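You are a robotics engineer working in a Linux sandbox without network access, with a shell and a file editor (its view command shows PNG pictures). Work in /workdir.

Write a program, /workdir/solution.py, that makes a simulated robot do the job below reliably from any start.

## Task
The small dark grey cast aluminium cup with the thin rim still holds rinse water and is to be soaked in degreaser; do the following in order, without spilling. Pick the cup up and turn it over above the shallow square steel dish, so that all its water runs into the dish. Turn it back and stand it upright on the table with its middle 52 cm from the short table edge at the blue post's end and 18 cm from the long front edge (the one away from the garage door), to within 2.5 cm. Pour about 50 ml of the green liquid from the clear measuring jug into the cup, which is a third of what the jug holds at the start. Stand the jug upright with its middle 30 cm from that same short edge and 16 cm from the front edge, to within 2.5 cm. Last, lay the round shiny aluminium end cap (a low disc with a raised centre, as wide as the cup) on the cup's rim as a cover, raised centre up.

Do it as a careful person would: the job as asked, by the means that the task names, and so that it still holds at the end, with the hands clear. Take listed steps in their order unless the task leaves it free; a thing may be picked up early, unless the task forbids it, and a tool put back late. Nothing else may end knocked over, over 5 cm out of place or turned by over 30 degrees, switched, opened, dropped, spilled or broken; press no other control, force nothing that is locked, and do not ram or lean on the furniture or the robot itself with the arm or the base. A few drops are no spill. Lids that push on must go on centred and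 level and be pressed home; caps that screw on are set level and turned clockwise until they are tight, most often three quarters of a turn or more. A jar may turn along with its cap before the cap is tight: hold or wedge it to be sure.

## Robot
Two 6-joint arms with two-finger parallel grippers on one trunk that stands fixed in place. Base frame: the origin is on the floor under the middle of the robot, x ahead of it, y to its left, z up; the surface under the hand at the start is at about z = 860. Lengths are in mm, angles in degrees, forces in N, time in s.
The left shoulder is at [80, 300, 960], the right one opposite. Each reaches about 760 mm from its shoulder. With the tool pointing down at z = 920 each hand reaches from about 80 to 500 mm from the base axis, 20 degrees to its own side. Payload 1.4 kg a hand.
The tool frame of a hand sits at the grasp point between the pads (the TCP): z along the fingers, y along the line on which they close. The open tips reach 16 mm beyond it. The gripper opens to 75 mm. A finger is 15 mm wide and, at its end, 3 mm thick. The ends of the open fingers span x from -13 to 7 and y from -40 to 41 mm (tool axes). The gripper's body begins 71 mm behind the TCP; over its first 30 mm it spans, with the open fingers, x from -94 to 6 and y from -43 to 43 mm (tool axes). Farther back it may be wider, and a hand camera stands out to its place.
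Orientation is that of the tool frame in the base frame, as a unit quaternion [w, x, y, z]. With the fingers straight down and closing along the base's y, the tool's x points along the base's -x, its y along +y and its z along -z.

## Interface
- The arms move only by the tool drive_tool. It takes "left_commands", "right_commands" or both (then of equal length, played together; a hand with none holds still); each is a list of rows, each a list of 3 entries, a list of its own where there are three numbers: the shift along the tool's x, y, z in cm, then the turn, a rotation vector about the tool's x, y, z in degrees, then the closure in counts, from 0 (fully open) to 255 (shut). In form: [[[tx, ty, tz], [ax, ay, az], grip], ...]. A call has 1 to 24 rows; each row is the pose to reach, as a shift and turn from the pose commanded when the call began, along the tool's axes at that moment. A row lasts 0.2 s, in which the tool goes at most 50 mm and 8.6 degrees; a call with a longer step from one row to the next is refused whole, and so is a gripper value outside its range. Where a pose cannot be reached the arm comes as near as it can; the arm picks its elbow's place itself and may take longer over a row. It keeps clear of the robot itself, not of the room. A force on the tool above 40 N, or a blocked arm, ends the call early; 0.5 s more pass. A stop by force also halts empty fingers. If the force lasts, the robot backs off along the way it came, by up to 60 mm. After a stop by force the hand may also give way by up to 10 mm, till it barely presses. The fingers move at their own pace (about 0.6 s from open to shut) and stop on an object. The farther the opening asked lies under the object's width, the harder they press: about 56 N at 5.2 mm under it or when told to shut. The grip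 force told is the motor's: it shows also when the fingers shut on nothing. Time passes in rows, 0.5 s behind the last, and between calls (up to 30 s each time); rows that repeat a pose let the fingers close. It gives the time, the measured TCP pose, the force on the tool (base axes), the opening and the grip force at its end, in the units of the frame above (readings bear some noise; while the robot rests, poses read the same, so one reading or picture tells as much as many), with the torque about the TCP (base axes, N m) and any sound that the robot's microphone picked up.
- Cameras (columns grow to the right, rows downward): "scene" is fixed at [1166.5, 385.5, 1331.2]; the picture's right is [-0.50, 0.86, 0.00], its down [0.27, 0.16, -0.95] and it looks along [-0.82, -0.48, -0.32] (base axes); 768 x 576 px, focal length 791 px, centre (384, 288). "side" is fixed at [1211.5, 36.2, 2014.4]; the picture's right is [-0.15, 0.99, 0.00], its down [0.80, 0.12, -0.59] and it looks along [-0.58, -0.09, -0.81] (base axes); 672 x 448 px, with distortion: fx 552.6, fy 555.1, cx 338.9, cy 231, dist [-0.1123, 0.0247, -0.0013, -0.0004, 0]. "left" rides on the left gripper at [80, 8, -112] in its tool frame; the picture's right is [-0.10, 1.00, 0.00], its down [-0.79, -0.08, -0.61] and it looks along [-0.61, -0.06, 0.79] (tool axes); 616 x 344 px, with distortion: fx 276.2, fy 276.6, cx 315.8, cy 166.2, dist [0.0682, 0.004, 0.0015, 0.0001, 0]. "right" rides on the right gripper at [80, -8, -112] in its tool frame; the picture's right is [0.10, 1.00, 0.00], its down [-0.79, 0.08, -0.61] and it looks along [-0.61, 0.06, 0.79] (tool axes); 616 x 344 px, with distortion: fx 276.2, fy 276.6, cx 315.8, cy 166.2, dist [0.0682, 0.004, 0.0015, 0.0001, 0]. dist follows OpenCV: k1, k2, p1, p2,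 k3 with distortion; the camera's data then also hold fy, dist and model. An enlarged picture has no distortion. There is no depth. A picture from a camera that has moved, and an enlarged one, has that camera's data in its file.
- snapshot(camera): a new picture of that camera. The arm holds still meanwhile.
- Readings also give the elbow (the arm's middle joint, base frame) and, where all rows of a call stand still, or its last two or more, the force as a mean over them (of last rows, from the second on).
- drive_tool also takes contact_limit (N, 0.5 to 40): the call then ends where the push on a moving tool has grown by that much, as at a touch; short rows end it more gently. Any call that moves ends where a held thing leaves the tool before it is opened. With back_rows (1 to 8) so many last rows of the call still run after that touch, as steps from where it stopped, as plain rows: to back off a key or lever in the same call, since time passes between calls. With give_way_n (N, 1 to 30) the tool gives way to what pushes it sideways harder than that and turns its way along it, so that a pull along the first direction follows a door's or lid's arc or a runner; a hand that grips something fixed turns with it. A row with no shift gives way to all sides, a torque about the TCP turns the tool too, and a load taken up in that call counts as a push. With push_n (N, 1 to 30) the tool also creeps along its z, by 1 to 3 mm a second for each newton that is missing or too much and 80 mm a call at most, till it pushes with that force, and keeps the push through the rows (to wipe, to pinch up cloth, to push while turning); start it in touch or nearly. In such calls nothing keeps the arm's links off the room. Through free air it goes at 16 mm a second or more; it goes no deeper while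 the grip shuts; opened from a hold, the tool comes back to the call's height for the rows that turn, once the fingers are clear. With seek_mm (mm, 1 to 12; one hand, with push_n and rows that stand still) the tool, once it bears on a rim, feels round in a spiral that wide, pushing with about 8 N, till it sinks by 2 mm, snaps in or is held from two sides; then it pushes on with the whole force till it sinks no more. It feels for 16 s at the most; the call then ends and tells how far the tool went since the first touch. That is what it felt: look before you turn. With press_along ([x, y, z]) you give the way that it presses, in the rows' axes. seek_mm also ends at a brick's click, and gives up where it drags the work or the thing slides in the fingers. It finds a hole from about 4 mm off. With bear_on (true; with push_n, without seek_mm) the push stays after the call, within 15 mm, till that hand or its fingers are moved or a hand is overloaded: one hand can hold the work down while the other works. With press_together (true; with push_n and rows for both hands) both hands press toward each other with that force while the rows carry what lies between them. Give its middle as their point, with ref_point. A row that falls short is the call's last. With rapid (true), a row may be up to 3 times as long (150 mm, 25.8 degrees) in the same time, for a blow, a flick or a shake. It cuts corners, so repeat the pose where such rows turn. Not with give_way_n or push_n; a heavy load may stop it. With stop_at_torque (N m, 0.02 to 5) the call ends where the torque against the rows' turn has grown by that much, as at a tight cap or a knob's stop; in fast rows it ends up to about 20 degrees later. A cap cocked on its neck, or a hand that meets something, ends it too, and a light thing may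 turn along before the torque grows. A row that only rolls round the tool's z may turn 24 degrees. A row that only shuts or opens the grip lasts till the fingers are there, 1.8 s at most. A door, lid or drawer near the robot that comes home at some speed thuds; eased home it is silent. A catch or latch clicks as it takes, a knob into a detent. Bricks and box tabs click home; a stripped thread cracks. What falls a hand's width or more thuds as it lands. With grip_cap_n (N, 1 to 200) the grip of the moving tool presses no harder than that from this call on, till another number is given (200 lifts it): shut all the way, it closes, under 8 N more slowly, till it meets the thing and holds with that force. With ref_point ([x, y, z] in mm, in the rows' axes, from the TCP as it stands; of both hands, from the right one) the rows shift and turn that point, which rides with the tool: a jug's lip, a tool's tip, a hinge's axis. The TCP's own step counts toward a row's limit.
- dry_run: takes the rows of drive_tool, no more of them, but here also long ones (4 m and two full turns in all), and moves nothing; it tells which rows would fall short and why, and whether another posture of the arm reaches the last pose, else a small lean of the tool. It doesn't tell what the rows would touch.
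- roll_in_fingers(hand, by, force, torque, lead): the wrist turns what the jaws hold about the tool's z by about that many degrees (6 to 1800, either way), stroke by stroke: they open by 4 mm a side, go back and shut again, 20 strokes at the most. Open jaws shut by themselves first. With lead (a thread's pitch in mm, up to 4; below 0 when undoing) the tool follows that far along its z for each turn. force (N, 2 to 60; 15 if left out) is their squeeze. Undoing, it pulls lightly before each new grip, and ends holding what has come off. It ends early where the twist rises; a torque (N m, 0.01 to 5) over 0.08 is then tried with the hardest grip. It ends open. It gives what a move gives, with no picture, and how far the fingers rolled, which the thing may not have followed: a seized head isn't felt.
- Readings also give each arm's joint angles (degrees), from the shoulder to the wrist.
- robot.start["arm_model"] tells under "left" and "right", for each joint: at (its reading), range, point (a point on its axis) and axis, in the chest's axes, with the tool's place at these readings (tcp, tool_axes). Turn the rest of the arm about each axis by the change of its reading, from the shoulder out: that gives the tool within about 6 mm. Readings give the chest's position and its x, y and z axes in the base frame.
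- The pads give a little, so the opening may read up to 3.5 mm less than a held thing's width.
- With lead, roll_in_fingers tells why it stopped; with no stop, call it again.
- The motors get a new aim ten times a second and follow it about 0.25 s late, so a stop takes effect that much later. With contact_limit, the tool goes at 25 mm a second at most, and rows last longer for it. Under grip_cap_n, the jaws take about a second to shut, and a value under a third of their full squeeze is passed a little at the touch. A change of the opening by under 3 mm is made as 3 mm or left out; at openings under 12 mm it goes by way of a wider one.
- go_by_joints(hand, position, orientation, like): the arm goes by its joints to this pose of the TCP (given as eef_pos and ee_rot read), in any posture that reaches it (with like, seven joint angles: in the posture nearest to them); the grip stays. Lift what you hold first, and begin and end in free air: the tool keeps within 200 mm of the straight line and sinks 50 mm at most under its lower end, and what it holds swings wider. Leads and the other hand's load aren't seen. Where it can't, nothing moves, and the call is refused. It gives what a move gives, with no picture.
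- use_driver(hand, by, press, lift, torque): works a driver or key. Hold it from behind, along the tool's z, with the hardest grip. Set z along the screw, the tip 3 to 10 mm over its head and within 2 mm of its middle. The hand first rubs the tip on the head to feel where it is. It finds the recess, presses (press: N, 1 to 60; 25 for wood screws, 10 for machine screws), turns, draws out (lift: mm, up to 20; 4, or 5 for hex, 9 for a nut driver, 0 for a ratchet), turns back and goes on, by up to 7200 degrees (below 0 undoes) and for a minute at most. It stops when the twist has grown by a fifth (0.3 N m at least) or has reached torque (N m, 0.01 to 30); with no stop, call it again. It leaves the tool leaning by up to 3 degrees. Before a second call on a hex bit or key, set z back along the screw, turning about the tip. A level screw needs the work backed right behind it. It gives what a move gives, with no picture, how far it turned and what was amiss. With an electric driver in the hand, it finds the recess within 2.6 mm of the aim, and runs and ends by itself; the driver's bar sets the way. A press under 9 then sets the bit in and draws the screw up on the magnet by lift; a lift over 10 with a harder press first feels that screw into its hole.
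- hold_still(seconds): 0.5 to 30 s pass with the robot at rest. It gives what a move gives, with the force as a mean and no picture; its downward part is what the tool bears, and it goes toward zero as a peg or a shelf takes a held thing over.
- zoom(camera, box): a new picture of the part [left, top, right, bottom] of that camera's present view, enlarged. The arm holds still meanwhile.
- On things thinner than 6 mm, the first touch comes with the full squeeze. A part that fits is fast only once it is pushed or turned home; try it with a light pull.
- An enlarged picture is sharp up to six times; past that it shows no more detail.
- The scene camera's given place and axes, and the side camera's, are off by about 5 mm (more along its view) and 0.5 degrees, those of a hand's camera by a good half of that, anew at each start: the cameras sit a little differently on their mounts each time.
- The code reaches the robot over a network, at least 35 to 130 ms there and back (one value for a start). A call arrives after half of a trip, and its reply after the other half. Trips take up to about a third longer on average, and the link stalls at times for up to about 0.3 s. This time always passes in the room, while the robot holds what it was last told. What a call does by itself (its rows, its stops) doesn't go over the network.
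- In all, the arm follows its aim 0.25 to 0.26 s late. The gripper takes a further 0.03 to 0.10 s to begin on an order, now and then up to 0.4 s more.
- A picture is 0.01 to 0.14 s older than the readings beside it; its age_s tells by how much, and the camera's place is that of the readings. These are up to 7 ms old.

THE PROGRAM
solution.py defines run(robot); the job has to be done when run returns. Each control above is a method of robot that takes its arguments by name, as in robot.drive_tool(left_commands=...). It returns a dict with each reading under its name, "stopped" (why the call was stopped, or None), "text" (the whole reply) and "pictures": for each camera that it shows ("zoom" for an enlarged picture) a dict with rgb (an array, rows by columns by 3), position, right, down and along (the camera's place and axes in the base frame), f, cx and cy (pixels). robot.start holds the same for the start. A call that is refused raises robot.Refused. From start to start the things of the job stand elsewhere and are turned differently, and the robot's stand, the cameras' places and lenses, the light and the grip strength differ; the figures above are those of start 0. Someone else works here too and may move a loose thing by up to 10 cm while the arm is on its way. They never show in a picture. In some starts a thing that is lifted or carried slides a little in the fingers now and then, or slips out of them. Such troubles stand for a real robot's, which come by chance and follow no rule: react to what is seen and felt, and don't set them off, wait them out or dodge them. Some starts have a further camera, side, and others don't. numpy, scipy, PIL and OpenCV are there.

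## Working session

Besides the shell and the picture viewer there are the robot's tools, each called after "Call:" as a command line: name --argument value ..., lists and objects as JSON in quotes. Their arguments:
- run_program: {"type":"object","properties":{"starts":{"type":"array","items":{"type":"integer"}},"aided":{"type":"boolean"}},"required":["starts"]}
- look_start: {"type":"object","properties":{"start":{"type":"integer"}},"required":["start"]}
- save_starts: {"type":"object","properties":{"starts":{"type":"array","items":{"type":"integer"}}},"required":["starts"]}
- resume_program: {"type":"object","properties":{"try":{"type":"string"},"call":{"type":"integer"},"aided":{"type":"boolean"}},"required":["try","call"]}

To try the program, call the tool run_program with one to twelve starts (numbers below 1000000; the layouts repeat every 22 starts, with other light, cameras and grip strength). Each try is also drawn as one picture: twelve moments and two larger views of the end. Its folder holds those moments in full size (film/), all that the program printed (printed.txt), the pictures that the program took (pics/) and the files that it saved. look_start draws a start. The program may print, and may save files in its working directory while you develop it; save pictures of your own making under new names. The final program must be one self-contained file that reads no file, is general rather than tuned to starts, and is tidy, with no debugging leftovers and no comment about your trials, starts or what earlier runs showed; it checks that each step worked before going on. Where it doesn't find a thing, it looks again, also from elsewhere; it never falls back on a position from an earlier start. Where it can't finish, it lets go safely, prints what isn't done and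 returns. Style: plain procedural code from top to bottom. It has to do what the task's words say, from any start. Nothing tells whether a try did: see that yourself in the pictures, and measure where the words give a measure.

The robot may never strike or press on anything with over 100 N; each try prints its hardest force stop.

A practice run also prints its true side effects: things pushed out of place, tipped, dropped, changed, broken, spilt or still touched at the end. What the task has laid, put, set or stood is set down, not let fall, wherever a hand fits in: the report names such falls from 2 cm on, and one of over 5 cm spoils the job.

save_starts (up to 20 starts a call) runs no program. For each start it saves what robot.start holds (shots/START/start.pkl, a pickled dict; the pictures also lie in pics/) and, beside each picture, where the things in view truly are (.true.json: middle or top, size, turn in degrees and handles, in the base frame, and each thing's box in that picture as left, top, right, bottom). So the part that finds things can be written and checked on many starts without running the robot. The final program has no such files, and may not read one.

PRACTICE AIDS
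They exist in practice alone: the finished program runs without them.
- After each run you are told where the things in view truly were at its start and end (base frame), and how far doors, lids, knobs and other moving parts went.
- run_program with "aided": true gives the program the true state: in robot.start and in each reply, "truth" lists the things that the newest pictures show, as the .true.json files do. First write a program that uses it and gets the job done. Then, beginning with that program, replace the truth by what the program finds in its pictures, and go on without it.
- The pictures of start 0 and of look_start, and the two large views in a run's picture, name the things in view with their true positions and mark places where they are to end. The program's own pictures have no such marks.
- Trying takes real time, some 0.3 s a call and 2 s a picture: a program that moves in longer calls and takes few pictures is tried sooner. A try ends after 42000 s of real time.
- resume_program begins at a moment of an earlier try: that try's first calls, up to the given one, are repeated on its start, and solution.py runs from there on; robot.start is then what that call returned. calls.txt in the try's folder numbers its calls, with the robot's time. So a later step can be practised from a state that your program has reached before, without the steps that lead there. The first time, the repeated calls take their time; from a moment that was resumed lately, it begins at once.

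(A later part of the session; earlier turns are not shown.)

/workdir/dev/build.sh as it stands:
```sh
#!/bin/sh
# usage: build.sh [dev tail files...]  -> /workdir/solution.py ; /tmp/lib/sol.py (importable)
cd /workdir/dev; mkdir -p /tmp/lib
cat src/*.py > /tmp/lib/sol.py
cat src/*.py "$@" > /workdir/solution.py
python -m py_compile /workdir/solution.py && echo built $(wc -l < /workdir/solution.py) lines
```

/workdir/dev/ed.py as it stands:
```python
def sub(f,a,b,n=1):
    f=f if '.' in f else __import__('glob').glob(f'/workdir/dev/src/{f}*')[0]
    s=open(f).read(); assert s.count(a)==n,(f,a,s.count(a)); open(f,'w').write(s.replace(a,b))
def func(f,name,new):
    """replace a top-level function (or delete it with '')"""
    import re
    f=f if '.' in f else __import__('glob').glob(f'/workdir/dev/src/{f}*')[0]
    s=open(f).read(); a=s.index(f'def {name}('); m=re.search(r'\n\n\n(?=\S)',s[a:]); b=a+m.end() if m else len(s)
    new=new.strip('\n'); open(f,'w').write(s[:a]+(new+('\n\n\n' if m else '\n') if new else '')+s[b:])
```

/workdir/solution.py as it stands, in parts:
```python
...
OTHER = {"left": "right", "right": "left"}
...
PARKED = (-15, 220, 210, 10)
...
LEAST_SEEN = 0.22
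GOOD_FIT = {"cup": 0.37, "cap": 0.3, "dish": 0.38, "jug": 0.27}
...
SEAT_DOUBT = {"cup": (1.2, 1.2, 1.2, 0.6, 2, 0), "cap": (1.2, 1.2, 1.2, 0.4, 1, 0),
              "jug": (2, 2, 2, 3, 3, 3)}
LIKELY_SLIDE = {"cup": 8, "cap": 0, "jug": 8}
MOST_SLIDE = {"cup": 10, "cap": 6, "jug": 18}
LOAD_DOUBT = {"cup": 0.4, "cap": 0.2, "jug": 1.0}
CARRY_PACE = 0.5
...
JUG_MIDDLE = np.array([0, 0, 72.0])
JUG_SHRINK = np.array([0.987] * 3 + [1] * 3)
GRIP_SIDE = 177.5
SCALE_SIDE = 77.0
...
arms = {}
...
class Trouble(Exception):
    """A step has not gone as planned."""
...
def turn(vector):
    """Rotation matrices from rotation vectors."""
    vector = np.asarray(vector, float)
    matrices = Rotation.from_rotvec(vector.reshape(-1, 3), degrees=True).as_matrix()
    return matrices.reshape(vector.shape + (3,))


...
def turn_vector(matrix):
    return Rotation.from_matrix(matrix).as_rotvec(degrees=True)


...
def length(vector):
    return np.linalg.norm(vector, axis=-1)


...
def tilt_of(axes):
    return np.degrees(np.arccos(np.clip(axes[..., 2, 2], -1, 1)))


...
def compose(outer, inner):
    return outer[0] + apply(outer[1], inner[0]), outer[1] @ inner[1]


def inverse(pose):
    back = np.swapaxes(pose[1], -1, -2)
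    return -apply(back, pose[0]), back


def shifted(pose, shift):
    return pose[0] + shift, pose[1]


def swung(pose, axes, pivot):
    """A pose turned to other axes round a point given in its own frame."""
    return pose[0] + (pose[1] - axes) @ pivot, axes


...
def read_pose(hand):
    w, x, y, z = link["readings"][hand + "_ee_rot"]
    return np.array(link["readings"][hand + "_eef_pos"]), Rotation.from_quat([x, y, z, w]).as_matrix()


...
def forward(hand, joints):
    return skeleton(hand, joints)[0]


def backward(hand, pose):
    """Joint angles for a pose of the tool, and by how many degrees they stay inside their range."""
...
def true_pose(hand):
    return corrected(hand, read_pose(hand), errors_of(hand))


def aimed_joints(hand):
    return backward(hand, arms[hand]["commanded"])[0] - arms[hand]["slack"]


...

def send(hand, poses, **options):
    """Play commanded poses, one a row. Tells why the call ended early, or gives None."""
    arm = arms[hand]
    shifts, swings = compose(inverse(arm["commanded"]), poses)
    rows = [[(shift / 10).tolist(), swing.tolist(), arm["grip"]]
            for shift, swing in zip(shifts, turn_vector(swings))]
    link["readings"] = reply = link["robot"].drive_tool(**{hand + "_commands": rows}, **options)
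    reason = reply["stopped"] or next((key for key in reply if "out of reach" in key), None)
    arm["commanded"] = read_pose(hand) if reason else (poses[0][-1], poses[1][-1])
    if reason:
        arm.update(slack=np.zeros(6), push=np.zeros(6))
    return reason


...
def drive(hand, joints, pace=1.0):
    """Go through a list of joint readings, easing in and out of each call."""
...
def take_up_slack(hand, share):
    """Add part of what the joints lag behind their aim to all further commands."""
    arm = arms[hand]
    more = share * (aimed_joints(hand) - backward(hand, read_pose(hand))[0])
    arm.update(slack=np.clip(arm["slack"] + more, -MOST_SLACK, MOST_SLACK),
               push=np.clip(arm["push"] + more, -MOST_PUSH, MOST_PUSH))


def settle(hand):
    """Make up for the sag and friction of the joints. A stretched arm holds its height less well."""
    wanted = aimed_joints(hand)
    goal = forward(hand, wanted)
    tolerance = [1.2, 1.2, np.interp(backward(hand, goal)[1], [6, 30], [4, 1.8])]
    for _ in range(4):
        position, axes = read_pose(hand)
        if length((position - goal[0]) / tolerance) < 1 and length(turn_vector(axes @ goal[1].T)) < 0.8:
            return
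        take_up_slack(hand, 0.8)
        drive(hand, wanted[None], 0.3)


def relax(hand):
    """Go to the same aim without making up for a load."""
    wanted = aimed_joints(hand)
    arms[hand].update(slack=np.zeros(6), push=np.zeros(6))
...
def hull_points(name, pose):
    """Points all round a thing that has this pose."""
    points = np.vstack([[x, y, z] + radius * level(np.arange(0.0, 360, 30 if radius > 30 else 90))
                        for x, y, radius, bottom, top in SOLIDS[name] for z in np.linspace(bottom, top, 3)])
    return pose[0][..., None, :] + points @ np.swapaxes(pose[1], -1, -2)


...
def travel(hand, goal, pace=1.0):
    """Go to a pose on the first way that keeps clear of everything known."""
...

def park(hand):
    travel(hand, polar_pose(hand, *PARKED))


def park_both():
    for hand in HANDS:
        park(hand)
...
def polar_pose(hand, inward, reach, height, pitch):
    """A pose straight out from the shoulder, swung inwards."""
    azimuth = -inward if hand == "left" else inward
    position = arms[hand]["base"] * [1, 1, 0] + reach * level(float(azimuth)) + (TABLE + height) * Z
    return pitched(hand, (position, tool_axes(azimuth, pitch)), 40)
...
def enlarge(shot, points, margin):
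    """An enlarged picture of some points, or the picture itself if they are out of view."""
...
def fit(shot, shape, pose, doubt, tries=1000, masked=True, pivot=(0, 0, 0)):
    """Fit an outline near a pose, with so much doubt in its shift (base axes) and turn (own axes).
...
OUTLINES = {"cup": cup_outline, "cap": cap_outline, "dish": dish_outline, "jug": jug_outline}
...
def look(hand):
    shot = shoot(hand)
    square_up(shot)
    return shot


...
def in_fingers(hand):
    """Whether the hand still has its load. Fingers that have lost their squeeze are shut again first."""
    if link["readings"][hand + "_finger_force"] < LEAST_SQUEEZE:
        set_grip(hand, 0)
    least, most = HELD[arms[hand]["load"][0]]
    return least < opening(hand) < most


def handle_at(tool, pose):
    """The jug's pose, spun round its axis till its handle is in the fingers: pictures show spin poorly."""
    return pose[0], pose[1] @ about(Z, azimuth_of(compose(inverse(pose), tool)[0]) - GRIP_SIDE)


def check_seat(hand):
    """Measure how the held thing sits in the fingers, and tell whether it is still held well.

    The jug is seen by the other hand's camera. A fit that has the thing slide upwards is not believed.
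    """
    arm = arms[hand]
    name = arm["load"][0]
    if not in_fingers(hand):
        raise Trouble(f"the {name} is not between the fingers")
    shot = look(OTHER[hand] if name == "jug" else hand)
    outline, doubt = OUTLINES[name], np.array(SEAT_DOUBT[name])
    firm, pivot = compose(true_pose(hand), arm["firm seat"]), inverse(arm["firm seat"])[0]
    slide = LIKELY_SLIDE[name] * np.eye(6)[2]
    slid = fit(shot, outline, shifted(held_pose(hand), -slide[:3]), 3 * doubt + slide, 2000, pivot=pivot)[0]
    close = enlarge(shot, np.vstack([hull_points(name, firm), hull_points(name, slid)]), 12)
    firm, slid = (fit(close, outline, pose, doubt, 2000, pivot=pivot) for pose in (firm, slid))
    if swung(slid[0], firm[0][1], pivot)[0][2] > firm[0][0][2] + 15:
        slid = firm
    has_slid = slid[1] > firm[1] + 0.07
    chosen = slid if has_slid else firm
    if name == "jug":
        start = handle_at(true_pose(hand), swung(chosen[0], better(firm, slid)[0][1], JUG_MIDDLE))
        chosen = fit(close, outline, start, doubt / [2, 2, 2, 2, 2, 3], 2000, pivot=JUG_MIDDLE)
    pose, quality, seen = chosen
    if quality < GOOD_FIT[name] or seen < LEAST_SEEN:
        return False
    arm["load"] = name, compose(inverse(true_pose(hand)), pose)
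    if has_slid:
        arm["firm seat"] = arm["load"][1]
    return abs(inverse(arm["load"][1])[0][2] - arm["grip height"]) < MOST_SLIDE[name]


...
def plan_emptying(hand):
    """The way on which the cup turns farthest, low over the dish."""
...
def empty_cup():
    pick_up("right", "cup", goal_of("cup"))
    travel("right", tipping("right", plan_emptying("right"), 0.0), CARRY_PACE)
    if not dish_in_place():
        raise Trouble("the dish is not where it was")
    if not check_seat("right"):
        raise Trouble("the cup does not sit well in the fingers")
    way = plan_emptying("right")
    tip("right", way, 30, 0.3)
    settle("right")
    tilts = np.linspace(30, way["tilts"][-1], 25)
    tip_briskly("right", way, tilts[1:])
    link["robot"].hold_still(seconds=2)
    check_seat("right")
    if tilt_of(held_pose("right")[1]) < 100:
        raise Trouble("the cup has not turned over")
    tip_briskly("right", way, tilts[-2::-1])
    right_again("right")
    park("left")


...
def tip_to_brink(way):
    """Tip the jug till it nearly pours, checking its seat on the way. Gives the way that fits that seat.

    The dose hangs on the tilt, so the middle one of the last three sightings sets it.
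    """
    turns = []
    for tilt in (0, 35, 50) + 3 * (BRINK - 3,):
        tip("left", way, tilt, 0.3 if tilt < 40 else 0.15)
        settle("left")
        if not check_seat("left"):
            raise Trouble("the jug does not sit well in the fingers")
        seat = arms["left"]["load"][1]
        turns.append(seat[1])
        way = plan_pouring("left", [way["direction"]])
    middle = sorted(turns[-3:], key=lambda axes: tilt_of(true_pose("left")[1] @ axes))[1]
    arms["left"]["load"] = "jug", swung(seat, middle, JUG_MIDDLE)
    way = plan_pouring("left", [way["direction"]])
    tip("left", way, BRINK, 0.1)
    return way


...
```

```bash
cd /workdir/dev; cat ed.py; cat > /tmp/e.py <<'E'
import sys; sys.path.insert(0,'/workdir/dev')
from ed import *
func('50','handle_at','''def flat_in_pads(seat):
    """The jug's seat, turned so that its handle lies flat between the pads, as the grip makes it."""
    return swung(seat, turn(np.degrees(np.cross(seat[1] @ HANDLE_FACE, Y))) @ seat[1], JUG_MIDDLE)
''')
func('50','check_seat','''def check_seat(hand):
    """Measure how the held thing sits in the fingers, and tell whether it is still held well.

    The jug is seen by the other hand's camera, and only its last fit may tip it against the pads.
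    A fit that has the thing slide upwards is not believed.
    """
    arm = arms[hand]
    name = arm["load"][0]
    if not in_fingers(hand):
        raise Trouble(f"the {name} is not between the fingers")
    shot = look(OTHER[hand] if name == "jug" else hand)
    outline, doubt, pivot = OUTLINES[name], np.array(SEAT_DOUBT[name]), inverse(arm["firm seat"])[0]
    firm, last = (compose(true_pose(hand), flat_in_pads(seat) if name == "jug" else seat)
                  for seat in (arm["firm seat"], arm["load"][1]))
    slide = LIKELY_SLIDE[name] * np.eye(6)[2]
    slid = fit(shot, outline, shifted(last, -slide[:3]), 3 * doubt + slide, 2000, pivot=pivot)[0]
    close = enlarge(shot, np.vstack([hull_points(name, firm), hull_points(name, slid)]), 12)
    firm, slid = (fit(close, outline, pose, doubt, 2000, pivot=pivot) for pose in (firm, slid))
    if swung(slid[0], firm[0][1], pivot)[0][2] > firm[0][0][2] + 15:
        slid = firm
    has_slid = slid[1] > firm[1] + SLIDE_PROOF[name]
    pose, quality, seen = slid if has_slid else firm
    if quality < GOOD_FIT[name] or seen < LEAST_SEEN:
        return False
    if name == "jug":
        pose = fit(close, outline, pose, [1, 1, 1, 1, 1, 0], 2000, pivot=JUG_MIDDLE)[0]
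    arm["load"] = name, compose(inverse(true_pose(hand)), pose)
    if has_slid:
        arm["firm seat"] = arm["load"][1]
    return abs(inverse(arm["load"][1])[0][2] - arm["grip height"]) < MOST_SLIDE[name]
''')
sub('10','"jug": (2, 2, 2, 3, 3, 3)}','"jug": (2, 2, 2, 2, 0, 0)}')
sub('10','MOST_SLIDE =','SLIDE_PROOF = {"cup": 0.07, "cap": 0.07, "jug": 0.0}\nMOST_SLIDE =')
sub('10','GRIP_SIDE = 177.5','HANDLE_FACE = np.array([0.996, -0.085, 0.035])')
sub('70','so the middle one of the last three sightings sets it','so the mean of the last three sightings sets it')
sub('70','''    middle = sorted(turns[-3:], key=lambda axes: tilt_of(true_pose("left")[1] @ axes))[1]
    arms["left"]["load"] = "jug", swung(seat, middle, JUG_MIDDLE)
''','''    arms["left"]["load"] = "jug", swung(seat, Rotation.from_matrix(turns[-3:]).mean().as_matrix(), JUG_MIDDLE)
''')
sub('70','plan_emptying("right"), 0.0), CARRY_PACE)','plan_emptying("right"), 0.0), CARRY_PACE / 2)')
func('20','settle','''def settle(hand):
    """Make up for the sag and friction of the joints. A stretched arm holds its height less well.

    A hand that stays well above its command rests on something, and is not pushed farther down.
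    """
    wanted = aimed_joints(hand)
    goal = forward(hand, wanted)
    tolerance = [1.2, 1.2, np.interp(backward(hand, goal)[1], [6, 30], [4, 1.8])]
    for _ in range(4):
        position, axes = read_pose(hand)
        there = length((position - goal[0]) / tolerance) < 1 and length(turn_vector(axes @ goal[1].T)) < 0.8
        if there or position[2] > arms[hand]["commanded"][0][2] + 16:
            return
        take_up_slack(hand, 0.8)
        drive(hand, wanted[None], 0.3)
''')
func('20','park','''def park(hand):
    """Bring the empty hand to its rest. It hardly lags there, so a wide gap is an error in the command's record."""
    travel(hand, polar_pose(hand, *PARKED))
    if length(arms[hand]["commanded"][0] - read_pose(hand)[0]) > 11:
        start_afresh(hand)
''')
sub('20','''    arm["commanded"] = read_pose(hand) if reason else (poses[0][-1], poses[1][-1])
    if reason:
        arm.update(slack=np.zeros(6), push=np.zeros(6))
    return reason
''','''    arm["commanded"] = poses[0][-1], poses[1][-1]
    if reason:
        start_afresh(hand)
    return reason
''')
sub('20','def send(hand','''def start_afresh(hand):
    """Take the pose that the hand reads as the commanded one."""
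    arms[hand].update(commanded=read_pose(hand), slack=np.zeros(6), push=np.zeros(6))


def send(hand''')
sub('20','''    """Bring the empty hand to its rest. It hardly lags there, so a wide gap is an error in the command's record."""''','''    """Bring the empty hand to its rest. It hardly lags there, so its reading checks the commanded pose."""''')
E
python /tmp/e.py; ./build.sh; diff keep/solution_044.py ../solution.py; awk 'length>110' ../solution.py; grep -n "options" ../solution.py
```

```text
def sub(f,a,b,n=1):
    f=f if '.' in f else __import__('glob').glob(f'/workdir/dev/src/{f}*')[0]
    s=open(f).read(); assert s.count(a)==n,(f,a,s.count(a)); open(f,'w').write(s.replace(a,b))
def func(f,name,new):
    """replace a top-level function (or delete it with '')"""
    import re
    f=f if '.' in f else __import__('glob').glob(f'/workdir/dev/src/{f}*')[0]
    s=open(f).read(); a=s.index(f'def {name}('); m=re.search(r'\n\n\n(?=\S)',s[a:]); b=a+m.end() if m else len(s)
    new=new.strip('\n'); open(f,'w').write(s[:a]+(new+('\n\n\n' if m else '\n') if new else '')+s[b:])
built 1762 lines
76c76
<               "jug": (2, 2, 2, 3, 3, 3)}
---
>               "jug": (2, 2, 2, 2, 0, 0)}
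77a78
> SLIDE_PROOF = {"cup": 0.07, "cap": 0.07, "jug": 0.0}
90c91
< GRIP_SIDE = 177.5
---
> HANDLE_FACE = np.array([0.996, -0.085, 0.035])
330a332,336
> def start_afresh(hand):
>     """Take the pose that the hand reads as the commanded one."""
>     arms[hand].update(commanded=read_pose(hand), slack=np.zeros(6), push=np.zeros(6))
> 
> 
339c345
<     arm["commanded"] = read_pose(hand) if reason else (poses[0][-1], poses[1][-1])
---
>     arm["commanded"] = poses[0][-1], poses[1][-1]
341c347
<         arm.update(slack=np.zeros(6), push=np.zeros(6))
---
>         start_afresh(hand)
380c386,389
<     """Make up for the sag and friction of the joints. A stretched arm holds its height less well."""
---
>     """Make up for the sag and friction of the joints. A stretched arm holds its height less well.
> 
>     A hand that stays well above its command rests on something, and is not pushed farther down.
>     """
386c395,396
<         if length((position - goal[0]) / tolerance) < 1 and length(turn_vector(axes @ goal[1].T)) < 0.8:
---
>         there = length((position - goal[0]) / tolerance) < 1 and length(turn_vector(axes @ goal[1].T)) < 0.8
>         if there or position[2] > arms[hand]["commanded"][0][2] + 16:
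554a565
>     """Bring the empty hand to its rest. It hardly lags there, so its reading checks the commanded pose."""
555a567,568
>     if length(arms[hand]["commanded"][0] - read_pose(hand)[0]) > 11:
>         start_afresh(hand)
1201,1203c1214,1216
< def handle_at(tool, pose):
<     """The jug's pose, spun round its axis till its handle is in the fingers: pictures show spin poorly."""
<     return pose[0], pose[1] @ about(Z, azimuth_of(compose(inverse(pose), tool)[0]) - GRIP_SIDE)
---
> def flat_in_pads(seat):
>     """The jug's seat, turned so that its handle lies flat between the pads, as the grip makes it."""
>     return swung(seat, turn(np.degrees(np.cross(seat[1] @ HANDLE_FACE, Y))) @ seat[1], JUG_MIDDLE)
1209c1222,1223
<     The jug is seen by the other hand's camera. A fit that has the thing slide upwards is not believed.
---
>     The jug is seen by the other hand's camera, and only its last fit may tip it against the pads.
>     A fit that has the thing slide upwards is not believed.
1216,1217c1230,1232
<     outline, doubt = OUTLINES[name], np.array(SEAT_DOUBT[name])
<     firm, pivot = compose(true_pose(hand), arm["firm seat"]), inverse(arm["firm seat"])[0]
---
>     outline, doubt, pivot = OUTLINES[name], np.array(SEAT_DOUBT[name]), inverse(arm["firm seat"])[0]
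>     firm, last = (compose(true_pose(hand), flat_in_pads(seat) if name == "jug" else seat)
>                   for seat in (arm["firm seat"], arm["load"][1]))
1219c1234
<     slid = fit(shot, outline, shifted(held_pose(hand), -slide[:3]), 3 * doubt + slide, 2000, pivot=pivot)[0]
---
>     slid = fit(shot, outline, shifted(last, -slide[:3]), 3 * doubt + slide, 2000, pivot=pivot)[0]
1224,1229c1239,1240
<     has_slid = slid[1] > firm[1] + 0.07
<     chosen = slid if has_slid else firm
<     if name == "jug":
<         start = handle_at(true_pose(hand), swung(chosen[0], better(firm, slid)[0][1], JUG_MIDDLE))
<         chosen = fit(close, outline, start, doubt / [2, 2, 2, 2, 2, 3], 2000, pivot=JUG_MIDDLE)
<     pose, quality, seen = chosen
---
>     has_slid = slid[1] > firm[1] + SLIDE_PROOF[name]
>     pose, quality, seen = slid if has_slid else firm
1231a1243,1244
>     if name == "jug":
>         pose = fit(close, outline, pose, [1, 1, 1, 1, 1, 0], 2000, pivot=JUG_MIDDLE)[0]
1516c1529
<     travel("right", tipping("right", plan_emptying("right"), 0.0), CARRY_PACE)
---
>     travel("right", tipping("right", plan_emptying("right"), 0.0), CARRY_PACE / 2)
1554c1567
<     The dose hangs on the tilt, so the middle one of the last three sightings sets it.
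---
>     The dose hangs on the tilt, so the mean of the last three sightings sets it.
1565,1566c1578
<     middle = sorted(turns[-3:], key=lambda axes: tilt_of(true_pose("left")[1] @ axes))[1]
<     arms["left"]["load"] = "jug", swung(seat, middle, JUG_MIDDLE)
---
>     arms["left"]["load"] = "jug", swung(seat, Rotation.from_matrix(turns[-3:]).mean().as_matrix(), JUG_MIDDLE)
337:def send(hand, poses, **options):
343:    link["readings"] = reply = link["robot"].drive_tool(**{hand + "_commands": rows}, **options)
429:def set_grip(hand, width, **options):
433:    send(hand, (np.array([position] * 3), np.array([axes] * 3)), **options)
```

```bash
cd /workdir/dev; grep -n "better" src/*; cat > /tmp/e.py <<'E'
import sys; sys.path.insert(0,'/workdir/dev')
from ed import *
func('30','better','')
sub('20',', **options','',4)
E
python /tmp/e.py; ./build.sh; python - <<'E'
import re,ast
s=open('/workdir/solution.py').read(); t=ast.parse(s)
names=[n.name for n in t.body if isinstance(n,ast.FunctionDef)]+[x.id for n in t.body if isinstance(n,ast.Assign) for x in ast.walk(n.targets[0]) if isinstance(x,ast.Name)]
print('unused',[n for n in names if len(re.findall(r'\b'+n+r'\b',s))<2])
E
grep -n -B3 -A6 "^# -* outlines" ../solution.py; ./build.sh hooks.py x7.py
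```

```text
src/30_see.py:164:def better(*fits):
built 1758 lines
unused []
748-    return moved(best), value[0], seen[0]
749-
750-
751:# ---------------------------------------------------------------- outlines
752-# An outline is a list of points with their tangents, as seen from an eye in the thing's frame.
753-
754-def curve(points):
755-    return np.c_[points, unit(np.gradient(points, axis=0))]
756-
757-
built 1869 lines
```

Call:
run_program --starts '[169,152,164,167]' --aided true

```text
start 169: the program ran to its end; ended at 536 s after 351 calls; force stops 0; side effects: none; picture: runs/049_start169/film.png
truly, at the start (base frame, mm): cast filter bowl middle [508.0, -45.0, 888.0], turned 52.0 degrees; square weighing dish middle [467.0, -282.0, 866.0], turned -40.0 degrees; table front strip top [525.0, -320.0, 860.0], turned -90.0 degrees; measuring jug middle [641.0, 194.0, 932.0], turned -90.0 degrees; round bearing end cap middle [640.0, -150.0, 868.0], turned -90.0 degrees; dark v-belt sheave middle [804.0, 252.0, 872.0], turned -90.0 degrees; split coupling cover middle [810.0, 376.0, 892.0], turned -90.0 degrees; steel spur gear middle [725.0, -455.0, 874.0], turned -90.0 degrees
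truly, at the end (base frame, mm): cast filter bowl middle [573.0, -55.0, 888.0], turned 49.0 degrees; square weighing dish middle [467.0, -282.0, 866.0], turned -40.0 degrees; table front strip top [525.0, -320.0, 860.0], turned -90.0 degrees; measuring jug middle [556.0, 164.0, 932.0], turned -91.0 degrees; round bearing end cap middle [570.0, -57.0, 923.0], turned -77.0 degrees
truly, parts that move: bearing inner ring turns from 0 (shut) to 360 (open) degrees: 0 at the start, 0 to 0 on the way, 0 at the end; long puller jaw turns from -4 (shut) to 45 (open) degrees: -0 at the start, -0 to -0 on the way, -0 at the end; short puller jaw turns from -4 (shut) to 45 (open) degrees: -0 at the start, -0 to -0 on the way, -0 at the end; puller forcing screw turns from 0 (shut) to 6912 (open) degrees: 1440 at the start, 1440 to 1440 on the way, 1440 at the end
Trouble: the right arm stopped: stopped in row 7 (right hand): the held thing left the tool; the commanded pose is now the measured one.
Done. The cup holds about 46 ml.

start 152: the program ran to its end; ended at 432 s after 285 calls; force stops 0; side effects: none; picture: runs/049_start152/film.png
truly, at the start (base frame, mm): cast filter bowl middle [428.0, -127.0, 888.0], turned -75.0 degrees; square weighing dish middle [509.0, -300.0, 866.0], turned -5.0 degrees; table front strip top [525.0, -320.0, 860.0], turned -90.0 degrees; measuring jug middle [512.0, 88.0, 932.0], turned -90.0 degrees; round bearing end cap middle [640.0, -150.0, 868.0], turned -90.0 degrees; steel spur gear middle [725.0, -455.0, 874.0], turned -90.0 degrees; set-screw shaft collar middle [700.0, -530.0, 867.0], turned -90.0 degrees; dark v-belt sheave middle [804.0, 252.0, 872.0], turned -90.0 degrees; split coupling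 cover middle [810.0, 376.0, 892.0], turned -90.0 degrees; scrubbing brush middle [815.0, -465.0, 877.0], turned -8.0 degrees
truly, at the end (base frame, mm): cast filter bowl middle [575.0, -45.0, 888.0], turned -29.0 degrees; square weighing dish middle [509.0, -300.0, 866.0], turned -5.0 degrees; table front strip top [525.0, -320.0, 860.0], turned -90.0 degrees; measuring jug middle [552.0, 167.0, 932.0], turned -91.0 degrees; round bearing end cap middle [574.0, -47.0, 923.0], turned -78.0 degrees
truly, parts that move: bearing inner ring turns from 0 (shut) to 360 (open) degrees: 0 at the start, 0 to 0 on the way, 0 at the end; long puller jaw turns from -4 (shut) to 45 (open) degrees: -0 at the start, -0 to -0 on the way, -0 at the end; short puller jaw turns from -4 (shut) to 45 (open) degrees: -0 at the start, -0 to -0 on the way, -0 at the end
Done. The cup holds about 54 ml.

start 164: the program ran to its end; ended at 426 s after 259 calls; force stops 0; side effects: none; picture: runs/049_start164/film.png
truly, at the start (base frame, mm): cast filter bowl middle [439.0, -52.0, 888.0], turned 16.0 degrees; square weighing dish middle [488.0, -237.0, 866.0], turned -168.0 degrees; table front strip top [525.0, -270.0, 860.0], turned -90.0 degrees; measuring jug middle [497.0, 206.0, 932.0], turned -90.0 degrees; round bearing end cap middle [528.0, -85.0, 868.0], turned -174.0 degrees; steel spur gear middle [725.0, -405.0, 874.0], turned -90.0 degrees; set-screw shaft collar middle [700.0, -480.0, 867.0], turned -90.0 degrees; tin with rust-guard oil middle [715.0, -595.0, 882.0], turned -90.0 degrees; scrubbing brush middle [815.0, -415.0, 877.0], turned -8.0 degrees
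truly, at the end (base frame, mm): cast filter bowl middle [572.0, -2.0, 888.0], turned 13.0 degrees; square weighing dish middle [488.0, -237.0, 866.0], turned -168.0 degrees; table front strip top [525.0, -270.0, 860.0], turned -90.0 degrees; measuring jug middle [557.0, 216.0, 932.0], turned -93.0 degrees; round bearing end cap middle [570.0, -5.0, 923.0], turned -168.0 degrees
truly, parts that move: grease gun nozzle slides from 0 (shut) to 14 (open) mm: -0 at the start, -0 to -0 on the way, -0 at the end; bearing inner ring turns from 0 (shut) to 360 (open) degrees: 0 at the start, 0 to 0 on the way, 0 at the end; long puller jaw turns from -4 (shut) to 45 (open) degrees: -0 at the start, -0 to -0 on the way, -0 at the end; short puller jaw turns from -4 (shut) to 45 (open) degrees: -0 at the start, -0 to -0 on the way, -0 at the end
Done. The cup holds about 58 ml.

start 167: the program ran to its end; ended at 515 s after 340 calls; force stops 0; side effects: none; picture: runs/049_start167/film.png
truly, at the start (base frame, mm): cast filter bowl middle [498.0, 72.0, 888.0], turned -5.0 degrees; square weighing dish middle [463.0, -155.0, 866.0], turned 43.0 degrees; table front strip top [525.0, -220.0, 860.0], turned -90.0 degrees; measuring jug middle [595.0, 372.0, 932.0], turned -90.0 degrees; round bearing end cap middle [640.0, -50.0, 868.0], turned -90.0 degrees; set-screw shaft collar middle [700.0, -430.0, 867.0], turned -90.0 degrees; steel spur gear middle [725.0, -355.0, 874.0], turned -90.0 degrees; tin with rust-guard oil middle [715.0, -545.0, 882.0], turned -90.0 degrees; dark v-belt sheave middle [804.0, 352.0, 872.0], turned -90.0 degrees; scrubbing brush middle [815.0, -365.0, 877.0], turned -8.0 degrees; bearing inner ring middle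 [821.0, 213.0, 892.0], turned to 0.0 degrees (shut 0.0, open 360.0); black pillow block bearing middle [823.0, 213.0, 893.0], turned -90.0 degrees; push-type grease gun middle [822.0, -455.0, 879.0], turned 2.0 degrees; split coupling cover middle [810.0, 476.0, 892.0], turned -90.0 degrees
truly, at the end (base frame, mm): cast filter bowl middle [570.0, 53.0, 888.0], turned -14.0 degrees; square weighing dish middle [463.0, -155.0, 866.0], turned 43.0 degrees; table front strip top [525.0, -220.0, 860.0], turned -90.0 degrees; measuring jug middle [554.0, 267.0, 932.0], turned -93.0 degrees; round bearing end cap middle [571.0, 52.0, 923.0], turned -82.0 degrees
truly, parts that move: bearing inner ring turns from 0 (shut) to 360 (open) degrees: 0 at the start, 0 to 0 on the way, 0 at the end; long puller jaw turns from -4 (shut) to 45 (open) degrees: -0 at the start, -0 to -0 on the way, -0 at the end; short puller jaw turns from -4 (shut) to 45 (open) degrees: -0 at the start, -0 to -0 on the way, -0 at the end; puller forcing screw turns from 0 (shut) to 6912 (open) degrees: 1440 at the start, 1440 to 1440 on the way, 1440 at the end
Trouble: the right arm stopped: stopped in row 7 (right hand): the held thing left the tool; the commanded pose is now the measured one.
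Done. The cup holds about 48 ml.
```

```bash
cd /workdir/dev; ./build.sh; for s in 169 152 164 167; do echo == $s; grep "tip 58\|tip 61\|brisk.*left\|MEAS\|brink left\|let go\|stopped s" ../runs/049_start$s/dev.txt | cut -c1-180; done; python k_data.py | tail -4 | cut -c1-250; python k_stat.py | tail -12; cat j_fill2.py | head -40
```

```text
built 1758 lines
== 169
[98 163.5] let go right err [0.1, 1.1, 4.3] F [3.1, 1.4, 1.5] open 61.00 cup at [572.8, -51.4, 860.3] tilt 0.48 true 1 cerr [-0.4, 2.5, -0.2]
[168 288.9] tip 58.0 left err [0.6, -0.2, 2.1] F [-2.5, 2.7, -1.7] open 9.60 jug at [419.2, -127.0, 922.7] tilt 57.49 true 57 cerr [3.0, 1.2, 1.3]
[173 294.4] tip 58.0 left err [1.7, 0.8, 1.4] F [5.2, -3.6, -2.7] open 9.60 jug at [419.6, -125.7, 922.0] tilt 57.77 true 58 cerr [3.8, 2.2, 3.3]
[177 298.7] tip 58.0 left err [0.1, -0.3, -2.2] F [2.9, -1.9, -3.3] open 9.60 jug at [416.9, -127.2, 918.6] tilt 58.34 true 59 cerr [3.5, 0.8, 2.4]
[184 307.9] tip 61.0 left err [-1.6, 2.0, 6.8] F [-3.3, 1.2, -2.4] open 9.60 jug at [416.8, -125.5, 928.1] tilt 60.45 true 61 cerr [4.8, 3.1, 0.9]
[184 307.9] brink left err [-1.6, 2.0, 6.8] F [-3.3, 1.2, -2.4] open 9.60 jug at [416.8, -125.5, 928.1] tilt 60.45 true 61 cerr [4.8, 3.1, 0.9]
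[185 313.0] brisk 75.20 left err [6.2, -0.8, -1.9] F [7.0, -3.3, -2.8] open 9.60 jug at [424.0, -129.0, 918.9] tilt 56.45 true 57 cerr [2.9, -0.2, 2.5]
[197 327.4] MEASURED 45.57
[210 352.6] let go left err [2.5, -0.3, 6.9] F [1.2, -1.7, 2.9] open 9.60 jug at [556.2, 180.1, 863.1] tilt 1.14 true 2 cerr [0.7, 1.1, 1.5]
[265 422.9] stopped stopped in row 7 (right hand): the held thing left the tool; the commanded pose is now the measured one
[265 426.2] let go right err [0.0, 0.0, -0.0] F [1.6, -1.0, 0.9] open 0.00 cap at [626.2, -145.8, 920.8] tilt 2.62 true 0 cerr [-12.1, 3.1, 60.3]
[338 518.0] let go right err [0.1, -1.0, 0.6] F [-0.1, 1.3, 0.7] open 43.60 cap at [574.0, -54.8, 917.6] tilt 0.29 true 1 cerr [2.0, 1.2, -0.9]
== 152
[92 152.0] let go right err [2.0, 3.3, 5.2] F [4.0, 0.5, 3.0] open 61.20 cup at [574.8, -45.2, 861.2] tilt 1.12 true 3 cerr [1.4, 1.5, -0.3]
[165 277.2] tip 58.0 left err [1.0, 1.0, -1.6] F [0.4, 0.4, -3.0] open 9.60 jug at [422.4, -118.4, 919.0] tilt 57.75 true 58 cerr [4.1, 3.3, 0.4]
[169 281.4] tip 58.0 left err [1.2, 0.5, 0.3] F [-3.8, 2.2, -2.2] open 9.60 jug at [422.1, -118.9, 920.9] tilt 57.88 true 58 cerr [5.1, 3.7, 1.1]
[173 285.3] tip 58.0 left err [0.0, -0.3, 0.1] F [0.9, -0.6, -2.5] open 9.60 jug at [420.9, -119.8, 920.7] tilt 57.97 true 58 cerr [3.9, 2.8, 0.9]
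[176 289.7] tip 61.0 left err [0.9, 0.5, -0.2] F [-5.3, 2.2, -4.0] open 9.60 jug at [421.8, -119.4, 921.1] tilt 60.77 true 61 cerr [5.8, 4.7, 0.6]
[176 289.7] brink left err [0.9, 0.5, -0.2] F [-5.3, 2.2, -4.0] open 9.60 jug at [421.8, -119.4, 921.1] tilt 60.77 true 61 cerr [5.8, 4.7, 0.6]
[177 294.6] brisk 75.20 left err [6.5, 0.7, -4.6] F [5.5, -3.2, -3.5] open 9.60 jug at [426.2, -120.1, 916.3] tilt 57.04 true 58 cerr [3.4, 2.3, 1.3]
[186 305.5] MEASURED 54.19
[200 331.6] let go left err [1.3, -1.5, 5.5] F [-1.8, 0.8, 1.3] open 9.60 jug at [553.7, 182.3, 861.7] tilt 1.00 true 0 cerr [1.5, 0.3, 1.2]
[272 415.8] let go right err [0.3, -1.0, -0.9] F [-5.2, -2.6, -2.0] open 43.70 cap at [576.7, -46.8, 916.0] tilt 0.06 true 1 cerr [0.7, -0.8, -2.5]
== 164
[90 155.9] let go right err [4.2, -0.5, 6.2] F [3.7, 2.7, 0.9] open 61.90 cup at [575.5, -1.5, 862.2] tilt 1.03 true 1 cerr [3.0, 0.4, 1.7]
[158 279.0] tip 58.0 left err [0.5, 0.5, -0.9] F [-2.6, 0.3, -1.7] open 9.60 jug at [424.2, -84.5, 919.7] tilt 57.60 true 58 cerr [4.5, 4.8, -1.8]
[161 282.4] tip 58.0 left err [1.5, -0.5, 2.6] F [1.1, -0.8, -0.1] open 9.60 jug at [426.0, -86.2, 923.2] tilt 57.47 true 58 cerr [4.0, 5.2, -2.2]
[165 286.8] tip 58.0 left err [-0.2, 0.1, -0.3] F [-3.3, 0.6, -3.0] open 9.60 jug at [422.4, -85.6, 920.4] tilt 58.22 true 59 cerr [4.1, 4.9, -1.6]
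[168 291.4] tip 61.0 left err [1.5, 1.2, -3.5] F [-1.5, 0.3, -2.1] open 9.60 jug at [423.1, -84.2, 918.0] tilt 61.26 true 62 cerr [4.1, 4.7, -1.0]
[168 291.4] brink left err [1.5, 1.2, -3.5] F [-1.5, 0.3, -2.1] open 9.60 jug at [423.1, -84.2, 918.0] tilt 61.26 true 62 cerr [4.1, 4.7, -1.0]
[169 296.4] brisk 75.20 left err [6.3, -0.1, -2.6] F [5.5, -2.5, -3.0] open 9.60 jug at [428.9, -86.4, 918.3] tilt 56.69 true 58 cerr [2.2, 2.8, 0.6]
[178 307.8] MEASURED 57.88
[190 333.8] let go left err [2.1, -2.5, 7.8] F [-0.2, 0.5, 2.9] open 9.60 jug at [555.3, 229.7, 863.8] tilt 1.42 true 2 cerr [-0.5, -3.2, 2.3]
[246 409.0] let go right err [-0.3, -0.2, -0.5] F [-1.9, -0.3, -0.4] open 43.70 cap at [572.2, -1.1, 916.8] tilt 0.23 true 1 cerr [1.2, 1.9, -0.7]
== 167
[94 153.8] let go right err [0.7, 1.8, 4.0] F [2.2, 1.4, 0.7] open 60.90 cup at [573.8, 52.5, 860.0] tilt 0.66 true 1 cerr [3.6, 0.2, -0.5]
[162 281.7] tip 58.0 left err [1.5, 0.6, 0.7] F [-1.4, -0.3, -1.3] open 9.70 jug at [434.4, -42.1, 921.3] tilt 57.42 true 58 cerr [7.0, 4.1, -0.0]
[166 285.9] tip 58.0 left err [1.5, 1.0, 2.4] F [0.1, 0.1, -0.5] open 9.70 jug at [434.3, -42.1, 923.0] tilt 57.57 true 59 cerr [6.8, 4.4, 0.5]
[170 290.2] tip 58.0 left err [-0.9, -0.0, -3.0] F [3.4, -1.2, -5.3] open 9.70 jug at [429.2, -42.6, 917.7] tilt 58.45 true 59 cerr [6.0, 1.3, 2.4]
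[177 298.8] tip 61.0 left err [0.2, 0.4, 4.2] F [0.7, -0.2, -2.0] open 9.70 jug at [432.6, -43.0, 925.5] tilt 60.51 true 61 cerr [7.3, 3.9, 0.2]
[177 298.8] brink left err [0.2, 0.4, 4.2] F [0.7, -0.2, -2.0] open 9.70 jug at [432.6, -43.0, 925.5] tilt 60.51 true 61 cerr [7.3, 3.9, 0.2]
[178 303.8] brisk 75.20 left err [5.5, 0.2, 2.1] F [9.1, -2.7, -3.0] open 9.70 jug at [437.8, -44.1, 923.0] tilt 56.33 true 57 cerr [8.5, 3.7, 3.7]
[188 315.8] MEASURED 48.03
[199 339.2] let go left err [3.4, -2.9, 8.2] F [-1.3, -0.7, 0.4] open 9.40 jug at [558.3, 278.6, 864.5] tilt 2.00 true 2 cerr [3.4, -2.2, 3.0]
[246 399.1] stopped stopped in row 7 (right hand): the held thing left the tool; the commanded pose is now the measured one
[246 401.9] let go right err [-0.0, -0.0, -0.0] F [-5.7, -1.9, -2.2] open 0.00 cap at [639.5, -51.2, 921.9] tilt 2.88 true 0 cerr [0.2, 10.6, 61.4]
[327 498.0] let go right err [0.3, 0.8, -1.2] F [4.4, 3.2, -0.1] open 43.50 cap at [572.6, 53.7, 915.8] tilt 0.30 true 0 cerr [1.6, 0.6, -0.7]
049_start152 1:-2/0.7(3,-13,1) 1:-2/0.7(-1,-11,-2) 35:-2/1.3(0,-12,-3) 50:-2/1.6(1,-13,-5) 58:-2/0.9(2,-12,-4) 58:-2/1.6(1,-12,-4) 58:-2/1.6(1,-11,-4) 2:-1/1.4(1,-11,-0) 1:-0/1.3(1,-11,-0)
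049_start164 1:-2/0.9(3,-11,-1) 1:-1/1.3(-2,-8,-3) 36:-2/1.8(-0,-9,-5) 51:-2/1.6(0,-9,-4) 58:-2/1.0(-1,-10,-5) 59:-2/1.5(-1,-10,-4) 59:-2/1.3(-1,-10,-4) 3:-0/1.5(-0,-9,1) 1:-0/0.7(-1,-10,1)
049_start167 2:-1/0.5(-1,-12,-1) 1:1/0.6(-1,-12,-14) 35:-1/0.3(2,-13,-15) 50:-1/0.4(3,-14,-15) 58:-1/0.7(3,-14,-14) 59:-1/0.7(3,-14,-14) 58:-1/1.3(4,-14,-13) 1:0/0.5(-1,-12,-17) 0:-0/0.0(-2,-13,-17)
049_start169 2:-2/0.7(4,-13,-0) 1:-0/0.9(2,-9,-6) 36:-1/1.0(2,-10,-5) 51:-1/1.1(3,-10,-6) 58:-2/0.9(3,-11,-4) 59:-1/0.6(3,-11,-5) 58:-2/1.5(5,-10,-3) 2:-1/1.2(3,-12,-3) 1:-1/1.1(6,-13,-3)
049_start152   66 [ -2.3    1.37  -1.45   1.94  -0.25   0.22   1.89   0.18   2.27   1.76   0.93 -96.38   3.81  76.37  58.9 ]
049_start164   66 [ -2.06   1.45  -1.82   2.54  -0.58   0.79   2.78   1.04   2.55   1.8    0.92 -96.47   1.84  74.95  54.9 ]
049_start167   66 [ -0.99   0.69  -0.91   1.66   0.21   0.12   1.76   0.25   1.86   1.54   0.91 -99.27   9.74  81.09  53.8 ]
049_start169   66 [ -1.42   1.01  -0.92   1.74   0.12  -0.09   2.34   0.53   1.15   1.84   0.9  -95.87   4.94  75.45  50.1 ]
spin/tilt first, ideal, fit; abs tilt ideal, fit; fit turn rel. ideal; grip point; force
[ -1.39   0.95  -1.09   1.8    0.03  -0.06   2.14   0.28   1.58   1.88   0.92 -97.42   3.75  74.68  54.13]
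[0.62 0.34 0.54 0.34 1.69 0.41 0.4  0.41 0.98 0.52 1.81 2.82 3.59 5.13 3.41]
0 0.34458117140369166 0.40182441144200776
0.25 0.28146506986996334 0.330629514500953
0.5 0.2724214639150912 0.30462948717768473
0.75 0.32203848996688944 0.33453341152674976
1 0.40952239329790296 0.4082356093824932
from show import *
import re,glob
from multiprocessing import Pool
def one(p):
    r=p.split('/')[-2]
    try: L=loadlog(r)['log']
    except Exception as e: return None
    v=[]
    for e in L:
        f=[x for x in e.get('fits',[]) if x[0]=='jug_outline']
        if not f or 'hand' not in e['shot'] or e['state']['arms']['left']['load'] or e['state'].get('progress',{}).get('poured') or not e['box']: continue
        if f[-1][2]<0.4: continue
        try:
            k=restore(e); pose=f[-1][1]; eye=inverse(pose)[0]; H=np.arange(10,36,0.1)
            m=np.array([support(k,ring(eye,0.987*(48.2+0.0685*z),z,80,110,250),pose,1.0)[0] for z in H])
            v.append(H[m.argmax()])
        except Exception as x: return r+' '+repr(x)
    t=open(f'/workdir/runs/{r}/dev.txt').read()
    return f"{r} {np.round(v,1).tolist()} {re.findall('MEASURED (.*)',t)} {re.findall('brisk (7.....)',t)}"
with Pool(4) as P:
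    for o in P.imap(one,sorted(glob.glob('/workdir/runs/0[23]*/log.pkl'))):
        if o: print(o)
```

```bash
cd /workdir/dev; python show.py 049_start169 4 470 poured measure_liquid/enlarge endside 049_start152:poured 049_start152:measure_liquid/enlarge 049_start152:cupscene 049_start164:poured 049_start164:measure_liquid/enlarge 049_start164:cupscene 049_start167:poured 049_start167:measure_liquid/enlarge 049_start167:endside
```

```text
(no output)
```

View /tmp/a.png

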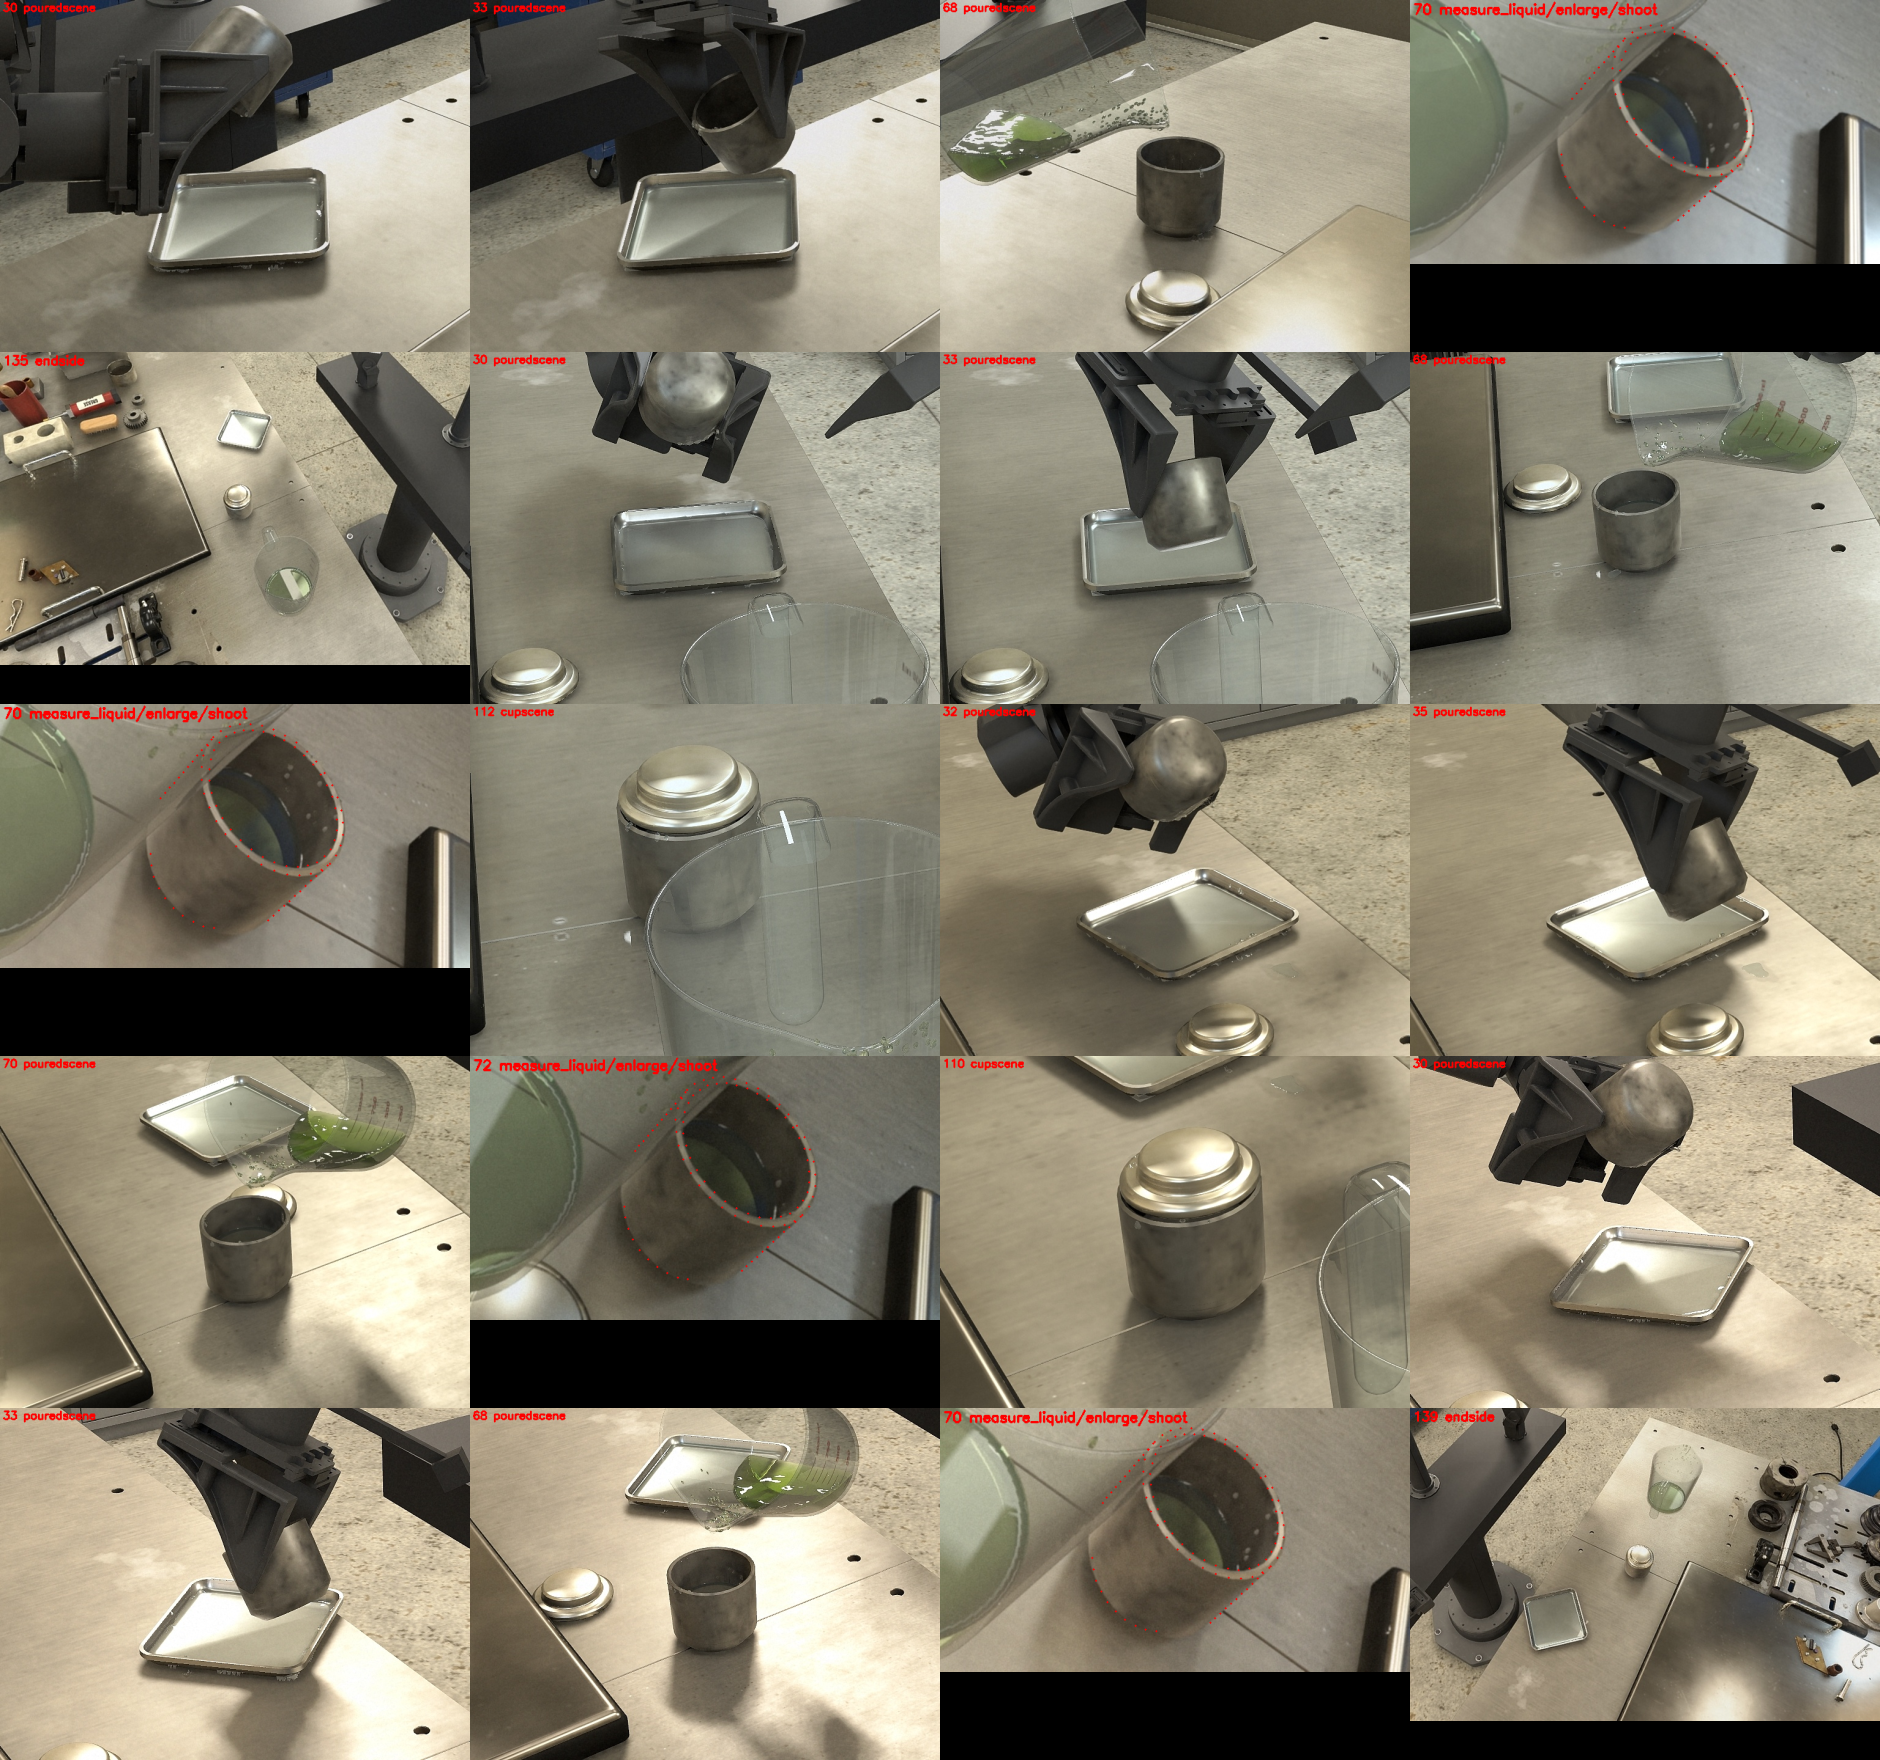

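```bash
cd /workdir/dev; ./build.sh; cp ../solution.py keep/solution_050.py; rm -rf keep/src_050; cp -r src keep/src_050; grep -c "pickle\|LOG" ../solution.py
```

```text
built 1758 lines
0
```

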